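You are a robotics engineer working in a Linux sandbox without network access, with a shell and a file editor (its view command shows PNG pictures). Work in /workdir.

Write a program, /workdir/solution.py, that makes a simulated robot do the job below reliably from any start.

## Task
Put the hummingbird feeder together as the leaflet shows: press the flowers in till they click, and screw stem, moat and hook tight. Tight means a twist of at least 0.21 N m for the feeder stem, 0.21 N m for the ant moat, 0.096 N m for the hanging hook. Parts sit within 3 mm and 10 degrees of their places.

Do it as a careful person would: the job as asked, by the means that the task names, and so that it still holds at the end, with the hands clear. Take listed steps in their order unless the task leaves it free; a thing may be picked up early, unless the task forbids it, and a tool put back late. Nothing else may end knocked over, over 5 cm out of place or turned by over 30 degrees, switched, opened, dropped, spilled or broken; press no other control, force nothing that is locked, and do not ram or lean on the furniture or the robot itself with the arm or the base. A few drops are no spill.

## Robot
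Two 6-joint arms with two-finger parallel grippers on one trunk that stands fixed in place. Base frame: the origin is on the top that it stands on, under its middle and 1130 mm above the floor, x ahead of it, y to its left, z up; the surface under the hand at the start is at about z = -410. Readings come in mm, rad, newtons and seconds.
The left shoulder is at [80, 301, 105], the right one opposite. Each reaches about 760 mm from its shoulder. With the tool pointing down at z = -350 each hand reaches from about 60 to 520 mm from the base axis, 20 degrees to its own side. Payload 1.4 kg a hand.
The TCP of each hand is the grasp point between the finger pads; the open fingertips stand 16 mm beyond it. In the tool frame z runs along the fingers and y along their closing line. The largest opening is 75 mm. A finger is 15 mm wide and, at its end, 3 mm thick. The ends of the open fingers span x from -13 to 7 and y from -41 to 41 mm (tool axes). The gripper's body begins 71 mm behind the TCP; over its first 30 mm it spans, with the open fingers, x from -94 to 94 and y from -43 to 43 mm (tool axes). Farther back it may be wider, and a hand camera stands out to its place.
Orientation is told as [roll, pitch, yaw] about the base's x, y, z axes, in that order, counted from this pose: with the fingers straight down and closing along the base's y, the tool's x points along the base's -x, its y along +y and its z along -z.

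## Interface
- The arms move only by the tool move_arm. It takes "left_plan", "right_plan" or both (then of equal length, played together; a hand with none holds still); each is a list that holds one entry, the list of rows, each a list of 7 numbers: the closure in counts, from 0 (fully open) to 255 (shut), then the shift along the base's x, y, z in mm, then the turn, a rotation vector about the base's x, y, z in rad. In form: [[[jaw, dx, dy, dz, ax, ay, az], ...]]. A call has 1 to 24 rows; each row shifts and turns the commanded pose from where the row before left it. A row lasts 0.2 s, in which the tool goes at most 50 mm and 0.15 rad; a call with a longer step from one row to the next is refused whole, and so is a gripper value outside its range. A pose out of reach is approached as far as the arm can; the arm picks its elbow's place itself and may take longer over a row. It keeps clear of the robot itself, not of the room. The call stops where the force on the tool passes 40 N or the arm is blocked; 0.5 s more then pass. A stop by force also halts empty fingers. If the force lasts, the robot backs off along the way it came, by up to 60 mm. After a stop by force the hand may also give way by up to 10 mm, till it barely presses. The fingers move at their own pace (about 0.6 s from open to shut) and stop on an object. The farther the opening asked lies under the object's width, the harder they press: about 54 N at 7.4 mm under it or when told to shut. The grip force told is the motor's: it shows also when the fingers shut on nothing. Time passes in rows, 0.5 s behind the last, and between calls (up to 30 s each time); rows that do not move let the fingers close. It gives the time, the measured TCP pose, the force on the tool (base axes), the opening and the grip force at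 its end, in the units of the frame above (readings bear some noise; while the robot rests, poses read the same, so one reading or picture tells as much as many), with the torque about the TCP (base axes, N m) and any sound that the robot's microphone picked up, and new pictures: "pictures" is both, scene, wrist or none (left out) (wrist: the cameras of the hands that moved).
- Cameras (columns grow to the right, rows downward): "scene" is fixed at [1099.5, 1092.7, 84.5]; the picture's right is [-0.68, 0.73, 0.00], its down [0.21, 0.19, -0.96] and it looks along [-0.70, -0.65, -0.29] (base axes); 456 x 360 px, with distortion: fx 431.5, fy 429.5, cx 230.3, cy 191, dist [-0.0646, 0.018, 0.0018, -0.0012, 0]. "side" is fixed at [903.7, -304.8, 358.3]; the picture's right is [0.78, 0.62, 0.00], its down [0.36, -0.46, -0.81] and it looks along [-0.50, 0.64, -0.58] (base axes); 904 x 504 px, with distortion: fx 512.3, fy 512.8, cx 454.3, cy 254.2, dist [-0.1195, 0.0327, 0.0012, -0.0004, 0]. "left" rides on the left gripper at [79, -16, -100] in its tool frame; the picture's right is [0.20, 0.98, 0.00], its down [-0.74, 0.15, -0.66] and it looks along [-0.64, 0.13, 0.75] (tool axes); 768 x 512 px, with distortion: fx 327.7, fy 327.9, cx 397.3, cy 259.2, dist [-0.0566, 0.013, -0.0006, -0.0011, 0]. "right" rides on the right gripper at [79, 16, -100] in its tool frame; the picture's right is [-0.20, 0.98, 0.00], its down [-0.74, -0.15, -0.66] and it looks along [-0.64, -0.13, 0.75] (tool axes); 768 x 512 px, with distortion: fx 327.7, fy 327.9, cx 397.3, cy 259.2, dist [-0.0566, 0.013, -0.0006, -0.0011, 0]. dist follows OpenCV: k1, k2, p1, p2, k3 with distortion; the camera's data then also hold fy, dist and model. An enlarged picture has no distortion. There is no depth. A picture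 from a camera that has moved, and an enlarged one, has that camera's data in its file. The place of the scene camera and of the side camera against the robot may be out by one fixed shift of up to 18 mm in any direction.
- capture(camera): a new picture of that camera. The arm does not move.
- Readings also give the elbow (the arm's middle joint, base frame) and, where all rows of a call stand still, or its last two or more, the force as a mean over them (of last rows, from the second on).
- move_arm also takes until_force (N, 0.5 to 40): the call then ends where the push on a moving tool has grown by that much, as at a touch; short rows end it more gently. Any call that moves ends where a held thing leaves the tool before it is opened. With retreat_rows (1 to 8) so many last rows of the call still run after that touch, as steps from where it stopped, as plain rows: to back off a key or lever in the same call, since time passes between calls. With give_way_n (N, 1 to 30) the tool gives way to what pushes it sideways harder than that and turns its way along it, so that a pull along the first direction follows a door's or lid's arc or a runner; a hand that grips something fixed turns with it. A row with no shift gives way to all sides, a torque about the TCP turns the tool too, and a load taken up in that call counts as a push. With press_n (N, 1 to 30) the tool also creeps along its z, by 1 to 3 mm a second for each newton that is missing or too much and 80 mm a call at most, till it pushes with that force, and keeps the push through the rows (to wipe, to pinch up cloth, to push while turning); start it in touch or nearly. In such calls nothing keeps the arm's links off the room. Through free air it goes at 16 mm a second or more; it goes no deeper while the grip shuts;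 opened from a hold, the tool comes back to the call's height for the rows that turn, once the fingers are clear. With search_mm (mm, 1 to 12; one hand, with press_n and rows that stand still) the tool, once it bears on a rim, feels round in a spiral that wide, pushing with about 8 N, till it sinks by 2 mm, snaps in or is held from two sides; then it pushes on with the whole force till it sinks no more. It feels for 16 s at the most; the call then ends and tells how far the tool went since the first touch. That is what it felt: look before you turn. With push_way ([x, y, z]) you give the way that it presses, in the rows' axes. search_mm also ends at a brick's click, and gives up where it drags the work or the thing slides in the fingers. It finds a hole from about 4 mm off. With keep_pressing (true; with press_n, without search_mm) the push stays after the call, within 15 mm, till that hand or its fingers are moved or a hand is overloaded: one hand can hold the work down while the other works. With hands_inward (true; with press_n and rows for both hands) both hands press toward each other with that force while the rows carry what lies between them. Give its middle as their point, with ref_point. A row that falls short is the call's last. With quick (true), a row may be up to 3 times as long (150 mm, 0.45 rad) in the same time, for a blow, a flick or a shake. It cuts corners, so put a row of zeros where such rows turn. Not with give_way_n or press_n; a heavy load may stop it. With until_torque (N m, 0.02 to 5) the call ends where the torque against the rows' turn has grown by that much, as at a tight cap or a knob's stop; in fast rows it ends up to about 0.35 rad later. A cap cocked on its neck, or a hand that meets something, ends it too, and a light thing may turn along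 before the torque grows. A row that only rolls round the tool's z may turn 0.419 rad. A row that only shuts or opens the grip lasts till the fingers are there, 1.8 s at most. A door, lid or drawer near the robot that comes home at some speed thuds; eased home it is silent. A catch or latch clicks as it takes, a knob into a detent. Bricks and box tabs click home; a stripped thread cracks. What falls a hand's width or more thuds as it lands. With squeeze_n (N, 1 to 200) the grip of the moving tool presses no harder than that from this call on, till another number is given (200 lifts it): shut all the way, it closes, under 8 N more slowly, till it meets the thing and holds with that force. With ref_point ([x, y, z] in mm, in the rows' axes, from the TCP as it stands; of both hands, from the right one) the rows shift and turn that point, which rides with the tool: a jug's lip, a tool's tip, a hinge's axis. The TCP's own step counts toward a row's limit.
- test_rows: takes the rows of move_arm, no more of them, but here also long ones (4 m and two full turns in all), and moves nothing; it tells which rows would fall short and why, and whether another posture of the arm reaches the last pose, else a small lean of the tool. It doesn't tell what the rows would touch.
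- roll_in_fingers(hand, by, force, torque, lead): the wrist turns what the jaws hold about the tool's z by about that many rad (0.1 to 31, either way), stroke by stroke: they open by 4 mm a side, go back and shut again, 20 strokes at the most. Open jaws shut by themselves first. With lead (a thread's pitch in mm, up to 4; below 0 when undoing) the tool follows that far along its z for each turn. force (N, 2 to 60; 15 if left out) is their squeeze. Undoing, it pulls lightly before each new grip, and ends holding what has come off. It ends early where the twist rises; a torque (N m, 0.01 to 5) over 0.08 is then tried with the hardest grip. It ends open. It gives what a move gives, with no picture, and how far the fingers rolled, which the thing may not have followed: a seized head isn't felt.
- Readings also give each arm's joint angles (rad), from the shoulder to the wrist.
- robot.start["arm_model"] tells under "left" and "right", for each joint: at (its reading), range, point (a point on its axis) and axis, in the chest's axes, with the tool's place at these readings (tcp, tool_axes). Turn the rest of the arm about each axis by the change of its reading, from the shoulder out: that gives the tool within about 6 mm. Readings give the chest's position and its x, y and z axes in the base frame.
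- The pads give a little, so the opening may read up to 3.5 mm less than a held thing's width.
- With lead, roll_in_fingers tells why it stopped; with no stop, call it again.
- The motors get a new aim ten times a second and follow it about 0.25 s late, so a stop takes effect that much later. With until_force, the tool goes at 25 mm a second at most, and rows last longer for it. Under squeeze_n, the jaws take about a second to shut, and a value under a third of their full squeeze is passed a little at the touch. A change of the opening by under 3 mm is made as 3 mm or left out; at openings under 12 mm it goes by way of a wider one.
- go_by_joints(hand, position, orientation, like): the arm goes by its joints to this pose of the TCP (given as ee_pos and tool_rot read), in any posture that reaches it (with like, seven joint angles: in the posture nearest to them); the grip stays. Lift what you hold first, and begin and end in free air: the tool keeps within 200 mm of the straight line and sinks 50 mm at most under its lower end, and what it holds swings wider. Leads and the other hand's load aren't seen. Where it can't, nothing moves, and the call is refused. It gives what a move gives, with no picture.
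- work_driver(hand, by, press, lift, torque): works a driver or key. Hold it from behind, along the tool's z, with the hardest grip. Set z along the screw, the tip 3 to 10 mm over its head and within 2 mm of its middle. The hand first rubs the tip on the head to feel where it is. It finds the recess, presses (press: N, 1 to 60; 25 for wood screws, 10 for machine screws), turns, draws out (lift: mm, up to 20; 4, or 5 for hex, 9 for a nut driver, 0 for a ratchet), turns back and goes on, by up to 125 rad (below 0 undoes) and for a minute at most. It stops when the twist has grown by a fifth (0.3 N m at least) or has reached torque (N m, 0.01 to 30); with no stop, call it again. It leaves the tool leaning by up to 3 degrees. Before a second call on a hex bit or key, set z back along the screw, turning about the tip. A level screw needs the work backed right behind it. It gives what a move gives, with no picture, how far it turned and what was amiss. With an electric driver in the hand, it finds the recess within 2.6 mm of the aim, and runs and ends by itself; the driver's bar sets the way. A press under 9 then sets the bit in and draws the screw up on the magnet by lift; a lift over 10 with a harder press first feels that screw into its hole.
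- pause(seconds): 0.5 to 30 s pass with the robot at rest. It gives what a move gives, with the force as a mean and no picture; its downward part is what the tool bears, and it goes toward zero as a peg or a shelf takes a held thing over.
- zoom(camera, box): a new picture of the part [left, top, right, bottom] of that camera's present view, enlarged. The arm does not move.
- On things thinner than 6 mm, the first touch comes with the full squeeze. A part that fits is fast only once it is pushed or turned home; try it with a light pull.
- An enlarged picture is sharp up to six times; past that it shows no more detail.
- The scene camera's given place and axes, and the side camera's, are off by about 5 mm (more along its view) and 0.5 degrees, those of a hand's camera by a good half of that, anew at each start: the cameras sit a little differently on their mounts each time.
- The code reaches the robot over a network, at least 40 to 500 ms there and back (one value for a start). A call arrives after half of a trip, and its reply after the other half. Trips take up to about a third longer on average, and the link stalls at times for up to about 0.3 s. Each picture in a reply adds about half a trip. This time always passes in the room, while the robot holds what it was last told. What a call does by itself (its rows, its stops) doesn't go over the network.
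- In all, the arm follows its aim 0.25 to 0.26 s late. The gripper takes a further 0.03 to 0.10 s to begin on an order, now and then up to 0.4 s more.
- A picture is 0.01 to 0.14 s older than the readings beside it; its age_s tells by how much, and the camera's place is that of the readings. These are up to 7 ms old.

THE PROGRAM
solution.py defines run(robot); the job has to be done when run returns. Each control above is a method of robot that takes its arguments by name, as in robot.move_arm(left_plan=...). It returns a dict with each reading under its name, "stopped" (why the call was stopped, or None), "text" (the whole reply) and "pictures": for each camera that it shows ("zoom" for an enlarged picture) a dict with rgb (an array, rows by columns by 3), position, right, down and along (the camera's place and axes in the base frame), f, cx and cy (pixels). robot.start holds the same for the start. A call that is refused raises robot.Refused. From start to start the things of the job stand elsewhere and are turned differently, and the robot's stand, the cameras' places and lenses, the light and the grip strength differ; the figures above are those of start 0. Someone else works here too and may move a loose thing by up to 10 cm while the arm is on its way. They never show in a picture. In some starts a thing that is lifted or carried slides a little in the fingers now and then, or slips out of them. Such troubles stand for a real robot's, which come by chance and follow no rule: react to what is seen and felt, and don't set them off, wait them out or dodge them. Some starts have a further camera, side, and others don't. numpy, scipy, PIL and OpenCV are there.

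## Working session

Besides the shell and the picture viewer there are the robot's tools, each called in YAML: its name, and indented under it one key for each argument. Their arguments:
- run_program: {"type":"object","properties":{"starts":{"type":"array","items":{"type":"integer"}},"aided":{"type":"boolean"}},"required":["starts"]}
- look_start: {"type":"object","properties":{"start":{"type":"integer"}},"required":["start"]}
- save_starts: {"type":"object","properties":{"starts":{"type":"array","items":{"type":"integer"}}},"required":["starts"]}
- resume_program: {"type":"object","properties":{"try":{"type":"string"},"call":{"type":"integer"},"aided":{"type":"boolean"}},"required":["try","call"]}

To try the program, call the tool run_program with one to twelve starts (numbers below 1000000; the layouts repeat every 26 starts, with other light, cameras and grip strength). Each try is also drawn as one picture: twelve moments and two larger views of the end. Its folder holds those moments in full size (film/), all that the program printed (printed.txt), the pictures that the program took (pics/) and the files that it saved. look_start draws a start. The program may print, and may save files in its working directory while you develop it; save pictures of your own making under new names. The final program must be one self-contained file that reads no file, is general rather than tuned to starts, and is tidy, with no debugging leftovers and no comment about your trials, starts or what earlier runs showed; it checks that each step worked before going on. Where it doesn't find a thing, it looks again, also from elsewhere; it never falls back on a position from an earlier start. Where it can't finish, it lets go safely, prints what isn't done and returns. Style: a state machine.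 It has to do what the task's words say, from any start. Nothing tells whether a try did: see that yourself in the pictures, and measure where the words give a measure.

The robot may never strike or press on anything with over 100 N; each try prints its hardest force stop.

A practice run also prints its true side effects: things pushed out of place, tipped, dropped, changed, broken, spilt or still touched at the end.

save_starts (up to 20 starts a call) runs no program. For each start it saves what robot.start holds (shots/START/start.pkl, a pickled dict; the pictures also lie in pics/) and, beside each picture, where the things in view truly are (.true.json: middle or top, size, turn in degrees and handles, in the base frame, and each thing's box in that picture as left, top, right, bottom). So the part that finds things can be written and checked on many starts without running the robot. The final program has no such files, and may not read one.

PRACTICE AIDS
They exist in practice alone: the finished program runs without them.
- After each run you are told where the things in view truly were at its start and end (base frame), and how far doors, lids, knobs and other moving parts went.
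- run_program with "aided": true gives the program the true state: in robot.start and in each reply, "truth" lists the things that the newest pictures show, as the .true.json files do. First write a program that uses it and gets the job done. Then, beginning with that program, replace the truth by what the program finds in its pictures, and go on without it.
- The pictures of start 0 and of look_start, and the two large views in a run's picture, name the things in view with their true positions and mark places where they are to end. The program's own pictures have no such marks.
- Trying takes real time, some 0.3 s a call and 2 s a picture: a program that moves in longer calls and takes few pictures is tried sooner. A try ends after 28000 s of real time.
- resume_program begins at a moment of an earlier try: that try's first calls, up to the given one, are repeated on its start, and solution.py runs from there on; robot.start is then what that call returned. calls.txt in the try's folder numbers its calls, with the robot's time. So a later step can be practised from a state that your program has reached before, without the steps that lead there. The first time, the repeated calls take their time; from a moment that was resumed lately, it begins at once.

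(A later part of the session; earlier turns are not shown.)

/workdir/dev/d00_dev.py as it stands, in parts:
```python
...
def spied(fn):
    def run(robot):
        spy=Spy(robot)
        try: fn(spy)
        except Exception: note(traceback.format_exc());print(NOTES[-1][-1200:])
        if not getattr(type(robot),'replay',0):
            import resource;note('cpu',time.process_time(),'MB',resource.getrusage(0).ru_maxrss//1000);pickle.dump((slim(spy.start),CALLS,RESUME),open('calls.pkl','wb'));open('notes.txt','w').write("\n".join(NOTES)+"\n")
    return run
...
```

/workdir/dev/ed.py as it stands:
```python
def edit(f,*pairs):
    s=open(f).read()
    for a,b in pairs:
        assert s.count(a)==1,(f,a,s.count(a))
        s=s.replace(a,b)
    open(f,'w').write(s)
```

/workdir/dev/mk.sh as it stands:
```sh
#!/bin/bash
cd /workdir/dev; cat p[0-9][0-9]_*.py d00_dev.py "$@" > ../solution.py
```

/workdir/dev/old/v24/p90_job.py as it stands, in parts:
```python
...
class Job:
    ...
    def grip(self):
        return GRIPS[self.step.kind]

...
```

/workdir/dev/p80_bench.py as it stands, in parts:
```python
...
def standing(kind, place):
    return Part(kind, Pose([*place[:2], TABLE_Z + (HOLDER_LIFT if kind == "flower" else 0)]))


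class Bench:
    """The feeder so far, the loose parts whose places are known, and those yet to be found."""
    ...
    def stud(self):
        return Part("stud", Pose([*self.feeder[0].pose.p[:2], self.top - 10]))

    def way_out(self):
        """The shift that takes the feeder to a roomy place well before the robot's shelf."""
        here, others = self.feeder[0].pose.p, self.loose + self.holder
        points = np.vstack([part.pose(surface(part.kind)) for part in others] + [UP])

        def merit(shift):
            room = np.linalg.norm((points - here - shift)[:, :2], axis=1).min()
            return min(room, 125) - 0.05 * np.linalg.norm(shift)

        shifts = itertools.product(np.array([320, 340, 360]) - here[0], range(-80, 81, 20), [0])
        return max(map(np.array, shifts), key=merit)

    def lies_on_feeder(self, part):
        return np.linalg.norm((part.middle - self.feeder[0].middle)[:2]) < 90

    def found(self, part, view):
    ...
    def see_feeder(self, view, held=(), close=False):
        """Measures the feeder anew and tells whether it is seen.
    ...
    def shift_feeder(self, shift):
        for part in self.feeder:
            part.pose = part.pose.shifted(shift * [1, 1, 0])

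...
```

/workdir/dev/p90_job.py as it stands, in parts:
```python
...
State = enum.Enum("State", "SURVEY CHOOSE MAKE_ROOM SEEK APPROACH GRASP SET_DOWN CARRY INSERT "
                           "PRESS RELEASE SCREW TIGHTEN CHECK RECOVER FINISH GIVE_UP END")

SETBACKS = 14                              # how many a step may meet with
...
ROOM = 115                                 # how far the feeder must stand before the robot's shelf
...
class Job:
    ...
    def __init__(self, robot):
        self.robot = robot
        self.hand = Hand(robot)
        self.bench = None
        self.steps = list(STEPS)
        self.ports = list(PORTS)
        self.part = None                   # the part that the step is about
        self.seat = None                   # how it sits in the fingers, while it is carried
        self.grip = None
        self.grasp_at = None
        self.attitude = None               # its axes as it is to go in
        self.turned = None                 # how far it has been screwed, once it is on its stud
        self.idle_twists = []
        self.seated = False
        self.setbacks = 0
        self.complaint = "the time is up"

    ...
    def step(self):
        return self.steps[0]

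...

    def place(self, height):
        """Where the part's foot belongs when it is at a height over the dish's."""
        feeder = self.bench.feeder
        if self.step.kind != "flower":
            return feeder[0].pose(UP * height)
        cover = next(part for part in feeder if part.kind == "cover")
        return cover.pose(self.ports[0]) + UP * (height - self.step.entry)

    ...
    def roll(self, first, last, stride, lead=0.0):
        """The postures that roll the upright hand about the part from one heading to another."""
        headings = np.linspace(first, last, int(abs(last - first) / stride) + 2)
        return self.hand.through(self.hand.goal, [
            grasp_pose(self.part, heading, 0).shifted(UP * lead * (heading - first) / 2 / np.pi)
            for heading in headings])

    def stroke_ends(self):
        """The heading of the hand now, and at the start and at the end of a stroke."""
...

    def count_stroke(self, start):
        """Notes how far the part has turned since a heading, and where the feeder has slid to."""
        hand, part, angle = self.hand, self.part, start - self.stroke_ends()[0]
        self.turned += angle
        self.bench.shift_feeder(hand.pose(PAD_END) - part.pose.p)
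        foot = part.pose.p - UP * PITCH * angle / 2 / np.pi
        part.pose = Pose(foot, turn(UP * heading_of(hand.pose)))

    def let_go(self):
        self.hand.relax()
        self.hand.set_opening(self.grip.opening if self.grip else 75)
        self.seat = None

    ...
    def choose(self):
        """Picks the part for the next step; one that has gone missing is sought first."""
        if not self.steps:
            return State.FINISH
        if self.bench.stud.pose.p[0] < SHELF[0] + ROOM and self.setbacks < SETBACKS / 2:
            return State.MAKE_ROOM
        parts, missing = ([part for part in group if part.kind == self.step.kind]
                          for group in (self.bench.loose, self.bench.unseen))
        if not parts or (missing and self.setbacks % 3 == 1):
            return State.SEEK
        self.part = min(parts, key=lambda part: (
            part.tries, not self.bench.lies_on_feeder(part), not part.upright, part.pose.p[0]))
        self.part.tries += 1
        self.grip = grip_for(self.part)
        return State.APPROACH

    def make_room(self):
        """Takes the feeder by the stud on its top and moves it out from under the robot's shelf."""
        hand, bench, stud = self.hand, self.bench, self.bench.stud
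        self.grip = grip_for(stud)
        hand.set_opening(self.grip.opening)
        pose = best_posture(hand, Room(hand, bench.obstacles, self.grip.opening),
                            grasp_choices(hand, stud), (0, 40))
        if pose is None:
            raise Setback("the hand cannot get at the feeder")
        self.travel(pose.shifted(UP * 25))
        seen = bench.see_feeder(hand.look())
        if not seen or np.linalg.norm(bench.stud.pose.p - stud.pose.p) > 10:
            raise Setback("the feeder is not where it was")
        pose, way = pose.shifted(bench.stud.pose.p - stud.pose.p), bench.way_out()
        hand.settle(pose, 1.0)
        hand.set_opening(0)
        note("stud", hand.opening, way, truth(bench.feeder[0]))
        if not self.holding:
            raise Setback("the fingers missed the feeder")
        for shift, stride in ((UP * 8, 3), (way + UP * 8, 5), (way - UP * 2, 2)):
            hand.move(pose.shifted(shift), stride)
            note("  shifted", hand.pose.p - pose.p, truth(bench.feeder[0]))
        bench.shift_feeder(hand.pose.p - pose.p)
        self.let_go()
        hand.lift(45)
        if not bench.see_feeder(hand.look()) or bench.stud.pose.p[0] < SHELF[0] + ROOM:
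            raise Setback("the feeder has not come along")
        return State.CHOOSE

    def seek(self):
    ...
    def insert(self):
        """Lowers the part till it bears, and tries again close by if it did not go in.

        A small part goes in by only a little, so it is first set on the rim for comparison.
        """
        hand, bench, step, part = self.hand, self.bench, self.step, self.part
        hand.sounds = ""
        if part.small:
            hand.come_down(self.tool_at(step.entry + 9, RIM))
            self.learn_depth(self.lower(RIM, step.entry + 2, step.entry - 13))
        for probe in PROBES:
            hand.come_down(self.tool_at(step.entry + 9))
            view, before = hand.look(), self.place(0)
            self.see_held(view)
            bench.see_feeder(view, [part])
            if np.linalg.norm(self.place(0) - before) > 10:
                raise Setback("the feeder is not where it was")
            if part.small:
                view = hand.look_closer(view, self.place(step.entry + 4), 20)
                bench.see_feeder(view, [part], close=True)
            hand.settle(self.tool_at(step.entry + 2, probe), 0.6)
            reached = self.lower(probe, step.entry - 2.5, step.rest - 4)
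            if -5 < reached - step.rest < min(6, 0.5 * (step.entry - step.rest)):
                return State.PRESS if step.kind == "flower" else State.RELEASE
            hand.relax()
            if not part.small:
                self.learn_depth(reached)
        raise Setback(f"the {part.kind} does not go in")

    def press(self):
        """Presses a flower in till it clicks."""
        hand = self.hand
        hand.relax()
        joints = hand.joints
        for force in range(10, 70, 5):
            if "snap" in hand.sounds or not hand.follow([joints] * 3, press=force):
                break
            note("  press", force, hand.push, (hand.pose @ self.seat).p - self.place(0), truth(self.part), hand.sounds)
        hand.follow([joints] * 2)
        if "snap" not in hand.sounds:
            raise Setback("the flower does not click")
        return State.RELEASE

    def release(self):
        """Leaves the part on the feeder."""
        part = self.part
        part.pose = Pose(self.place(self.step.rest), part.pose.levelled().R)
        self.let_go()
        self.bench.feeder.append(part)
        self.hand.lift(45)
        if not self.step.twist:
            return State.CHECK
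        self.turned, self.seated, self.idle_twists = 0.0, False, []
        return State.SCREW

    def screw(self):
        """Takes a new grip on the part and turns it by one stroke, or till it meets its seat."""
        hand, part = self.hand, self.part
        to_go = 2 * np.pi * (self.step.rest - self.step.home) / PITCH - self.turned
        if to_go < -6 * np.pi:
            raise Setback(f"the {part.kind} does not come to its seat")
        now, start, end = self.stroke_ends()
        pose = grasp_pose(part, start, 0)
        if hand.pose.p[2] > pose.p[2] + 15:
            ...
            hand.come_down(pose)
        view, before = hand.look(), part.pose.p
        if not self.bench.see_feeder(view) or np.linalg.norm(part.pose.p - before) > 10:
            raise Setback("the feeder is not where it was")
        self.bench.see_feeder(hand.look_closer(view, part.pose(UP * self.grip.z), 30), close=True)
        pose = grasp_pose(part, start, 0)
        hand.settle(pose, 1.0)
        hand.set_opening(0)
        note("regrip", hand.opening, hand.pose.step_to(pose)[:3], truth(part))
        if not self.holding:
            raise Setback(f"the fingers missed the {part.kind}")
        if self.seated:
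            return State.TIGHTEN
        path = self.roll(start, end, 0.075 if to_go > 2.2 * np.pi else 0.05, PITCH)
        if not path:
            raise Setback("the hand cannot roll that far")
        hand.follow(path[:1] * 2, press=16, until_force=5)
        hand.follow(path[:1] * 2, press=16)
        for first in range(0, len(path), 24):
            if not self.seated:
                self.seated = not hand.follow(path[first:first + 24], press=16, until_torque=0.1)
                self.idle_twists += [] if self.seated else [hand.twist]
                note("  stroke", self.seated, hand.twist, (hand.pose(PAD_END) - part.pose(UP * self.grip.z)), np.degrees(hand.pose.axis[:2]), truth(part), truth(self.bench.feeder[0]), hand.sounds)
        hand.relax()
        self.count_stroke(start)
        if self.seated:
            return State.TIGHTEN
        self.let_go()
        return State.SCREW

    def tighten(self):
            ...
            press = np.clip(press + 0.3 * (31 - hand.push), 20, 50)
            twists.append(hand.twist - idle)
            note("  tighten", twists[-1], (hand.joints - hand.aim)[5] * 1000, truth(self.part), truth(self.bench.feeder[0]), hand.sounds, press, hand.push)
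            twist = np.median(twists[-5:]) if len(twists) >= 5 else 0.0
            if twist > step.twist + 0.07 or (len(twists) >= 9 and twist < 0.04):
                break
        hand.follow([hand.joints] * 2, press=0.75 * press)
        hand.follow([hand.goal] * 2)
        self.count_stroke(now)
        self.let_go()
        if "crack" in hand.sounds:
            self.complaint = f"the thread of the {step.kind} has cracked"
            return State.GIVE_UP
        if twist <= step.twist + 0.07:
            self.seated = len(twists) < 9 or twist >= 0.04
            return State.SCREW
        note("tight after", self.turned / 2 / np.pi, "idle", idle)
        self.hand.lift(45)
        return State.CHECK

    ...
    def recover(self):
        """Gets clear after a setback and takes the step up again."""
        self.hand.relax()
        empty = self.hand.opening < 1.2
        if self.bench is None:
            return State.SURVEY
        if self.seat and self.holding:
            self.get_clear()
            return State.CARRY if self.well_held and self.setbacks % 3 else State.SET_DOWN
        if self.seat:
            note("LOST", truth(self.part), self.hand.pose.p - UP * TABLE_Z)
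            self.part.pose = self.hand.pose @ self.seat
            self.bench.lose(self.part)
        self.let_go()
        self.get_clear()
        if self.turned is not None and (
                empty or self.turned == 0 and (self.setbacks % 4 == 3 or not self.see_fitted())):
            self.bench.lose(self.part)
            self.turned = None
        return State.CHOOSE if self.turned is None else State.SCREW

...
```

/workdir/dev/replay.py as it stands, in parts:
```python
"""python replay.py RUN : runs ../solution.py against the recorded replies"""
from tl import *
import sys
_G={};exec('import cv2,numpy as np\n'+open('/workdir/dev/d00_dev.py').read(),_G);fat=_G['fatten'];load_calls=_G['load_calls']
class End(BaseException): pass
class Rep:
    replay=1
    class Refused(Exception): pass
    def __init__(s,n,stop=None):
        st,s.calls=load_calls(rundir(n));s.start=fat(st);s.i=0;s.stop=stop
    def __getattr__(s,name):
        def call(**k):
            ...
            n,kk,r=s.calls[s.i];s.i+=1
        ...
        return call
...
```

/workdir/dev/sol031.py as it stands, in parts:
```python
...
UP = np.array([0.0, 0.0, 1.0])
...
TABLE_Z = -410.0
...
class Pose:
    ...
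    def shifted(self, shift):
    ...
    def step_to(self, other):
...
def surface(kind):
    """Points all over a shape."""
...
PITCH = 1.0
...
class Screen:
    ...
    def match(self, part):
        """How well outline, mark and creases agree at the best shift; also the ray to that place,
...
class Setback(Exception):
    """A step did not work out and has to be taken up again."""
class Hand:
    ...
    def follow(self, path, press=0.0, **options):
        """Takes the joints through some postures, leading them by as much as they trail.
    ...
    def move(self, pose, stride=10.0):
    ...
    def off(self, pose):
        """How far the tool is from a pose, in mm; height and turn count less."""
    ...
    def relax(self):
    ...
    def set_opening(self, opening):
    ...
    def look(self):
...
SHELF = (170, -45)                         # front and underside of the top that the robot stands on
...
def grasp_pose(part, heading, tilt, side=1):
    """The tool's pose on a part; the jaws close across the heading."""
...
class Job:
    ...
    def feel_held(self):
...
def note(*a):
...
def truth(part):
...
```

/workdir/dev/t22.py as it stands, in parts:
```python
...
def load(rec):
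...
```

```bash
cd /workdir/dev; cat > t35.py <<'E'
import glob,os,re,numpy as np
for d in sorted(glob.glob('/workdir/runs/02[78]_*')+glob.glob('/workdir/runs/031_*')):
    if not os.path.exists(d+'/notes.txt'): continue
    out={};k=None;reg={}
    for l in open(d+'/notes.txt'):
        m=re.match(r'\[(\d+)\] == (\w+) (\w+)',l)
        if m: k=m.group(3)
        m=re.match(r'\[\d+\]\s+regrip [\d.]+ \[(.*?)\] T\((\d+) (\d+)',l)
        if m: out.setdefault(k,[]).append([int(m.group(2)),int(m.group(3))]);reg.setdefault(k,[]).append(np.array(m.group(1).split(),float))
    print(os.path.basename(d),*['%s n%d drift(%+d,%+d) off(%.1f,%.1f,%.1f)'%(k[:2],len(v),*(np.array(v[-1])-v[0]),*np.mean(reg[k],0)) for k,v in out.items()])
E
python3 t35.py
```

```text
027_start173 st n6 drift(+5,+9) off(-0.0,0.1,0.5) mo n7 drift(+0,+9) off(-0.4,-0.2,0.6) ho n15 drift(+10,-2) off(-0.2,-0.3,0.6)
027_start180 st n6 drift(-1,-1) off(-0.3,0.0,1.3) mo n6 drift(+1,+2) off(-0.5,-0.1,0.8) ho n14 drift(+2,+0) off(-0.7,-0.5,1.0)
027_start183 st n6 drift(-1,+0) off(-0.5,-0.1,0.7) mo n6 drift(+0,+3) off(-0.8,0.1,0.8) ho n13 drift(+1,+1) off(-0.7,-0.4,1.0)
027_start186 st n6 drift(-1,+0) off(-1.3,-0.6,1.4) mo n6 drift(+1,+2) off(-0.6,-0.3,1.2) ho n13 drift(+2,+3) off(-1.1,-0.4,0.9)
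027_start189 st n6 drift(+1,+2) off(-1.0,-0.3,1.2) mo n8 drift(+8,+0) off(-0.9,-0.3,0.9) ho n13 drift(+5,+3) off(-0.9,-0.3,1.2)
027_start192 st n6 drift(+0,+0) off(-0.6,-0.4,1.3) mo n7 drift(-1,+1) off(-0.5,-0.0,1.5) ho n13 drift(+2,+0) off(-0.6,-0.4,1.1)
027_start195 st n6 drift(+2,+2) off(-0.6,-0.2,1.0) mo n6 drift(+3,+5) off(-0.6,-0.4,0.6) ho n14 drift(+12,-3) off(-0.3,-0.4,0.9)
027_start197 st n6 drift(+1,+0) off(-0.3,-0.0,1.3) mo n6 drift(+2,+4) off(-0.8,-0.3,1.3) ho n13 drift(+16,+7) off(-1.0,-0.5,1.1)
027_start199 st n6 drift(+14,+7) off(0.3,0.2,0.8) mo n7 drift(-25,-30) off(-0.3,0.5,0.6) ho n13 drift(+24,-1) off(-0.4,0.0,0.5)
027_start205 st n10 drift(+10,-8) off(-1.1,-0.3,0.4) mo n6 drift(+4,-1) off(-1.2,-0.5,0.7) ho n13 drift(+1,-2) off(-2.0,-0.3,0.7)
027_start207 st n6 drift(+0,-1) off(-0.8,0.1,0.5) mo n6 drift(+0,+0) off(-0.6,0.2,0.3) ho n13 drift(+2,+2) off(-1.4,-0.3,1.0)
027_start210 st n6 drift(+5,+0) off(-0.8,-0.2,0.6) mo n6 drift(+2,+3) off(-0.4,-0.4,0.9) ho n13 drift(+4,+3) off(-0.7,-0.2,0.4)
028_start208 st n6 drift(+0,+1) off(-0.4,-0.2,0.5) mo n6 drift(+4,+3) off(-0.9,-0.1,0.7) ho n13 drift(+6,+2) off(-0.5,-0.2,0.4)
028_start211 st n6 drift(+0,-1) off(-0.8,0.3,1.1) mo n6 drift(+0,-1) off(-0.6,0.0,0.7) ho n13 drift(+7,+3) off(-0.8,-0.4,1.3)
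028_start212 st n6 drift(+1,-1) off(-0.7,-0.4,1.0) mo n6 drift(+6,+3) off(-0.8,-0.2,0.8) ho n13 drift(+4,+6) off(-0.7,-0.4,1.1)
028_start215 st n6 drift(+2,+0) off(-0.9,-0.1,0.5) mo n9 drift(+4,+2) off(-0.8,-0.4,0.6) ho n13 drift(+5,+4) off(-0.9,-0.5,1.0)
028_start216 st n6 drift(+1,+2) off(-0.2,0.0,0.8) mo n6 drift(+1,+2) off(-0.7,-0.0,0.3) ho n13 drift(+1,+5) off(-0.4,-0.2,1.1)
028_start218 st n6 drift(+1,-2) off(-0.6,-0.1,1.0) mo n6 drift(+0,+0) off(-0.7,-0.1,0.8) ho n13 drift(+6,+0) off(-1.0,-0.5,1.1)
028_start220
028_start222 st n6 drift(-8,-7) off(-0.6,-0.6,0.8) mo n7 drift(+1,-3) off(-0.8,-0.3,0.8) ho n13 drift(+2,-1) off(-1.3,-0.7,0.6)
028_start224 st n6 drift(+4,+1) off(-0.9,0.1,0.4) mo n6 drift(+0,+3) off(-0.3,0.3,0.5) ho n13 drift(+2,+1) off(-0.4,-0.2,0.8)
028_start226 st n6 drift(+0,-2) off(-1.1,-0.2,0.5) mo n6 drift(+2,+0) off(-0.1,-0.2,1.3) ho n13 drift(+5,+3) off(-1.0,-0.5,0.9)
028_start228 st n6 drift(+0,+2) off(-0.4,0.1,1.5) mo n6 drift(+3,+4) off(-0.6,-0.1,1.2) ho n13 drift(+2,+3) off(-0.5,-0.4,1.5)
028_start233 st n6 drift(+1,-4) off(-0.9,-0.2,1.2) mo n6 drift(+4,+0) off(-0.8,0.0,1.0) ho n13 drift(+11,+4) off(-1.3,-0.5,1.1)
031_start220 st n6 drift(+3,+0) off(-0.6,-0.0,0.9) mo n12 drift(+10,-1) off(-0.7,-0.3,0.3)
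031_start222 st n6 drift(+4,+1) off(-0.4,-0.2,0.9) mo n12 drift(+11,+3) off(-0.3,-0.6,0.4) ho n17 drift(+10,-1) off(-0.5,-0.3,0.6)
031_start240 st n7 drift(+1,+1) off(-0.4,-0.2,0.8) mo n9 drift(+3,+0) off(-0.3,0.2,0.9) ho n14 drift(+3,+0) off(-0.6,-0.4,0.8)
031_start243 st n6 drift(+3,+1) off(-0.4,-0.5,1.1) mo n9 drift(+5,+4) off(-0.4,-0.5,1.3)
031_start245
031_start246 st n6 drift(+5,+0) off(-0.5,-0.2,0.8) mo n8 drift(+8,+3) off(-0.7,-0.2,0.7)
031_start249 st n6 drift(+4,+1) off(-0.7,-0.1,1.0) mo n7 drift(-3,+3) off(-0.4,-0.2,0.7) ho n13 drift(+4,+4) off(-0.9,-0.5,1.3)
031_start253 st n11 drift(+11,-2) off(-0.7,-0.1,0.9) mo n22 drift(+29,-2) off(-0.8,-0.4,0.6)
031_start255 st n6 drift(+0,+0) off(-0.1,-0.0,0.6) mo n6 drift(+3,+3) off(-0.5,0.1,1.0) ho n13 drift(+3,-1) off(-0.4,-0.5,0.9)
031_start256 st n6 drift(+6,+3) off(-0.5,-0.2,1.2) mo n7 drift(-3,+7) off(-0.3,-0.3,1.4) ho n13 drift(+0,+4) off(-0.4,-0.3,1.2)
031_start261 st n6 drift(+1,+0) off(-0.7,-0.1,1.1) mo n6 drift(+1,+2) off(-0.5,-0.3,0.8) ho n13 drift(+8,+3) off(-1.0,-0.2,1.1)
031_start265 st n6 drift(+3,+2) off(-0.4,-0.3,0.6) mo n6 drift(+2,+2) off(-0.6,-0.3,0.8) ho n13 drift(+6,+3) off(-0.9,-0.4,0.9)
```

```bash
cd /workdir/dev; cat > e40.py <<'E'
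from ed import edit
edit('p80_bench.py',
('''    def way_out(self):
        """The shift that takes the feeder to a roomy place well before the robot's shelf."""
        here, others = self.feeder[0].pose.p, self.loose + self.holder
        points = np.vstack([part.pose(surface(part.kind)) for part in others] + [UP])

        def merit(shift):
            room = np.linalg.norm((points - here - shift)[:, :2], axis=1).min()
            return min(room, 125) - 0.05 * np.linalg.norm(shift)

        shifts = itertools.product(np.array([320, 340, 360]) - here[0], range(-80, 81, 20), [0])
        return max(map(np.array, shifts), key=merit)

    def lies_on_feeder(self, part):
        return np.linalg.norm((part.middle - self.feeder[0].middle)[:2]) < 90
''','''    def distance(self, part):
        """How far a part is from the feeder's axis."""
        return np.linalg.norm((part.middle - self.feeder[0].middle)[:2])

    def lies_on_feeder(self, part):
        return self.distance(part) < 90 and part.lowest > TABLE_Z + 8

    def hems_in(self, parts, reach):
        """Whether a small one of the parts is on the table within reach of the feeder's axis."""
        return any(part.small and self.distance(part) < reach and not self.lies_on_feeder(part)
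                   for part in parts)

    def way_out(self, kind):
        """The shift that takes the feeder past the other things to a roomy place before the robot.

        Parts of the kind that are missing count as being where they were last.
        """
        here = self.feeder[0].pose.p
        others = self.loose + self.holder + [part for part in self.unseen if part.kind == kind]
        points = np.vstack([UP] + [part.pose(surface(part.kind)) for part in others
                                   if not self.lies_on_feeder(part)])

        def merit(shift):
            gaps = np.linalg.norm((points - np.linspace(here, here + shift, 6)[:, None])[..., :2],
                                  axis=-1)
            bump = np.max(np.minimum(gaps[0], 100) - gaps, initial=0)
            return min(gaps[-1].min(), 140) - 3 * bump - 0.05 * np.linalg.norm(shift)

        places = itertools.product(range(320, 381, 20), range(240, 421, 20), [here[2]])
        return max((place - here for place in places), key=merit)
'''))
edit('p90_job.py',
('"PRESS RELEASE SCREW TIGHTEN CHECK RECOVER FINISH GIVE_UP END")','"PRESS RELEASE REGRIP SCREW TIGHTEN CHECK RECOVER FINISH GIVE_UP END")'),
('''        self.idle_twists = []
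        self.seated = False
''','''        self.station = np.zeros(3)         # where the feeder stood when the screwing began
        self.idle_twists = []
        self.seated = False
'''),
('''    def place(self, height):
''','''    def needs_room(self, wanted):
        """Whether the feeder should be moved: from under the shelf, or away from a small part."""
        bench = self.bench
        if bench.stud.pose.p[0] < SHELF[0] + ROOM:
            return self.setbacks < SETBACKS / 2
        tight = bench.hems_in(bench.loose, 105) or self.setbacks > 1 and bench.hems_in(wanted, 150)
        return tight and self.setbacks % 2 == 0 \\
            and np.linalg.norm(bench.way_out(self.step.kind)) > 15

    def place(self, height):
'''),
('''    def count_stroke(self, start):
''','''    def counter_creep(self):
        """The jaws drag the feeder a little at each grip, so they are aimed toward its station."""
        here = self.bench.feeder[0].pose.p
        if np.linalg.norm(self.station - here) > 15:
            self.station = here
        self.bench.shift_feeder(np.clip(0.3 * (self.station - here), -1.5, 1.5))

    def count_stroke(self, start):
'''),
('''        if self.bench.stud.pose.p[0] < SHELF[0] + ROOM and self.setbacks < SETBACKS / 2:
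            return State.MAKE_ROOM
        parts, missing = ([part for part in group if part.kind == self.step.kind]
                          for group in (self.bench.loose, self.bench.unseen))
''','''        parts, missing = ([part for part in group if part.kind == self.step.kind]
                          for group in (self.bench.loose, self.bench.unseen))
        if self.needs_room(parts + missing):
            return State.MAKE_ROOM
'''),
('''and moves it out from under the robot's shelf."""''','''and moves it to a roomier place."""'''),
('''        pose, way = pose.shifted(bench.stud.pose.p - stud.pose.p), bench.way_out()
''','''        pose, way = pose.shifted(bench.stud.pose.p - stud.pose.p), bench.way_out(self.step.kind)
'''),
('''        if not bench.see_feeder(hand.look()) or bench.stud.pose.p[0] < SHELF[0] + ROOM:
            raise Setback("the feeder has not come along")
        return State.CHOOSE
''','''        seen = bench.see_feeder(hand.look())
        if not seen or np.linalg.norm(bench.stud.pose.p - stud.pose.p - way) > 25:
            raise Setback("the feeder has not come along")
        self.setbacks += 1
        return State.CHOOSE
'''),
('''        hand.follow([joints] * 2)
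        if "snap" not in hand.sounds:
''','''        for _ in range(2):                     # eases off without a pull, which could undo it
            hand.relax()
            note("  eased", hand.push, (hand.pose @ self.seat).p - self.place(0), truth(self.part))
        if "snap" not in hand.sounds:
'''),
('''        self.turned, self.seated, self.idle_twists = 0.0, False, []
        return State.SCREW

    def screw(self):
        """Takes a new grip on the part and turns it by one stroke, or till it meets its seat."""
        hand, part = self.hand, self.part
        to_go = 2 * np.pi * (self.step.rest - self.step.home) / PITCH - self.turned
        if to_go < -6 * np.pi:
            raise Setback(f"the {part.kind} does not come to its seat")
        now, start, end = self.stroke_ends()
''','''        self.turned, self.seated, self.idle_twists = 0.0, False, []
        return State.REGRIP

    def regrip(self):
        """Rolls the open hand back and takes a new grip on the part that is being screwed."""
        hand, part = self.hand, self.part
        now, start, _ = self.stroke_ends()
'''),
('''close=True)
        pose = grasp_pose(part, start, 0)
''','''close=True)
        self.counter_creep()
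        pose = grasp_pose(part, start, 0)
'''),
('''        note("regrip", hand.opening, hand.pose.step_to(pose)[:3], truth(part))''','''        note("regrip", hand.opening, hand.pose.step_to(pose)[:3], truth(part), (self.station - part.pose.p)[:2])'''),
('''        if self.seated:
            return State.TIGHTEN
        path = self.roll(start, end, 0.075 if to_go > 2.2 * np.pi else 0.05, PITCH)
        if not path:
''','''        return State.TIGHTEN if self.seated else State.SCREW

    def screw(self):
        """Turns the part to the end of the stroke, or till it meets its seat."""
        hand, part = self.hand, self.part
        to_go = 2 * np.pi * (self.step.rest - self.step.home) / PITCH - self.turned
        if to_go < -6 * np.pi:
            raise Setback(f"the {part.kind} does not come to its seat")
        stride, twist = (0.075, 0.15) if to_go > 2.2 * np.pi else (0.05, 0.1)
        now, _, end = self.stroke_ends()
        path = self.roll(now, end, stride, PITCH)
        if not path:
'''),
('''press=16, until_torque=0.1)''','''press=16, until_torque=twist)'''),
('''        self.count_stroke(start)
        if self.seated:
            return State.TIGHTEN
        self.let_go()
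        return State.SCREW
''','''        self.count_stroke(now)
        if self.seated:
            return State.TIGHTEN
        self.let_go()
        return State.REGRIP
'''),
('''        self.count_stroke(now)
        self.let_go()
        if "crack" in hand.sounds:
            self.complaint = f"the thread of the {step.kind} has cracked"
            return State.GIVE_UP
        if twist <= step.twist + 0.07:
            self.seated = len(twists) < 9 or twist >= 0.04
            return State.SCREW
''','''        self.count_stroke(now)
        if "crack" in hand.sounds:
            self.complaint = f"the thread of the {step.kind} has cracked"
            return State.GIVE_UP
        self.seated = len(twists) < 9 or twist >= 0.04
        if not self.seated and now - end > 0.6:
            return State.SCREW
        self.let_go()
        if twist <= step.twist + 0.07:
            return State.REGRIP
'''),
('''        return State.CHOOSE if self.turned is None else State.SCREW''','''        return State.CHOOSE if self.turned is None else State.REGRIP'''),
)
E
python3 e40.py && cat > t36.py <<'E'
from rp import *
import time
def case(dish,parts,unseen=()):
    b=Bench.__new__(Bench);b.feeder=[standing('dish',dish)];b.loose=[standing(k,p) for k,p in parts];b.holder=[];b.unseen=[standing(k,p) for k,p in unseen]
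    t=time.time();w=b.way_out('hook');print(dish,parts,unseen,b.hems_in(b.loose,105),'->',w[:2],(b.feeder[0].pose.p+w)[:2],[round(np.linalg.norm((p.pose.p-b.feeder[0].pose.p-w)[:2])) for p in b.loose+b.unseen],'%.2f'%(time.time()-t))
case((338,334),[('hook',(424,309))])
case((333,335),[],[('hook',(424,309))])
case((353,359),[('hook',(458,385))])
case((411,332),[('hook',(508,344))])
case((350,330),[],[('hook',(350,332))])
case((350,330),[('hook',(270,332))])
case((250,330),[('hook',(424,309)),('cover',(314,493)),('ring',(262,116))])
case((315,332),[('hook',(410,309)),('cover',(314,503)),('ring',(262,116))])
E
python3 t36.py
```

```text
(338, 334) [('hook', (424, 309))] () True -> [-18.  86.] [320. 420.] [152] 0.00
(333, 335) [] [('hook', (424, 309))] False -> [-13.  85.] [320. 420.] [152] 0.00
(353, 359) [('hook', (458, 385))] () False -> [-33. -39.] [320. 320.] [153] 0.00
(411, 332) [('hook', (508, 344))] () True -> [-51. -32.] [360. 300.] [154] 0.00
(350, 330) [] [('hook', (350, 332))] False -> [-30. -90.] [320. 240.] [97] 0.00
(350, 330) [('hook', (270, 332))] () True -> [ 30. -90.] [380. 240.] [143] 0.00
(250, 330) [('hook', (424, 309)), ('cover', (314, 493)), ('ring', (262, 116))] () False -> [ 70. -10.] [320. 320.] [105, 173, 212] 0.03
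(315, 332) [('hook', (410, 309)), ('cover', (314, 503)), ('ring', (262, 116))] () True -> [5. 8.] [320. 340.] [95, 163, 231] 0.02
```

```bash
cd /workdir/dev; cat > dy.py <<'E'
class Tester(Job):
    def __init__(s,robot):
        super().__init__(robot)
        s.rng=np.random.default_rng(int(robot.start['right_ee_pos'][0]*10)+int(abs(robot.start['left_ee_pos'][1])*10))
        T={t['name'].split()[-1]:np.array(t['centre'][:2]) for t in robot.start['truth']}
        close='hook' in T and 'dish' in T and np.linalg.norm(T['hook']-T['dish'])<115
        s.drops=set() if close else {int(s.rng.choice([1,1,1,1,2,2,4,4]))}
    def insert(s):
        hand=s.hand
        if len(s.steps) in s.drops:
            s.drops.remove(len(s.steps));a=s.rng.uniform(0,6.28);r={1:50,2:55,4:70}[len(s.steps)]
            note('DROP',s.step.kind,a)
            hand.move(hand.pose.shifted([r*np.cos(a),r*np.sin(a),0]));hand.move(hand.pose.shifted(-UP*25))
            hand.set_opening(s.grip.opening);hand.set_opening(0);s.feel_held()
        return super().insert()
TIME_LIMIT=3300
run=spied(lambda robot:(Tester if 'truth' in robot.start else Job)(robot).run())
E
python3 fin.py; ./mk.sh dy.py; mkdir -p old/v32; cp p[0-9]*.py d00_dev.py dy.py old/v32/; grep -n "^RESUME" d00_dev.py; python3 - <<'E'
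for s in (271,272,298,273,274,279,281,283,286,289,292,295): print(s,s%26,end='; ')
E
python3 - <<'E'
import sys;sys.path.insert(0,'/workdir/dev')
import pickle
st,*_=pickle.load(open('/workdir/runs/031_start220/calls.pkl','rb'))
print([ (t['name'],t['centre'][:2]) for t in st['truth'] if 'port' not in t['name']])
E
timeout 500 python3 replay.py 31_255 2>&1 | tail -4 | cut -c1-200
```

```text
2151 lines
13:RESUME=None
271 11; 272 12; 298 12; 273 13; 274 14; 279 19; 281 21; 283 23; 286 0; 289 3; 292 6; 295 9; [('nectar dish', [315.0, 332.0]), ('perch ring', [289.0, 139.0]), ('insect guard', [479.0, 132.0]), ('feeder cover', [305.0, 503.0]), ('sun shade', [372.0, 689.0]), ('feeder stem', [535.0, 285.0]), ('ant moat', [499.0, -13.0]), ('hanging hook', [424.0, 309.0])]
[205]   eased -2.60 [-1.13 -1.48 29.53] T(383 349 z29 y63 t0)
[206]   eased -1.10 [-1.37 -1.76 29.26] T(383 349 z29 y63 t0)
[206] == RELEASE flower
diverged at 209: capture vs move_arm
```

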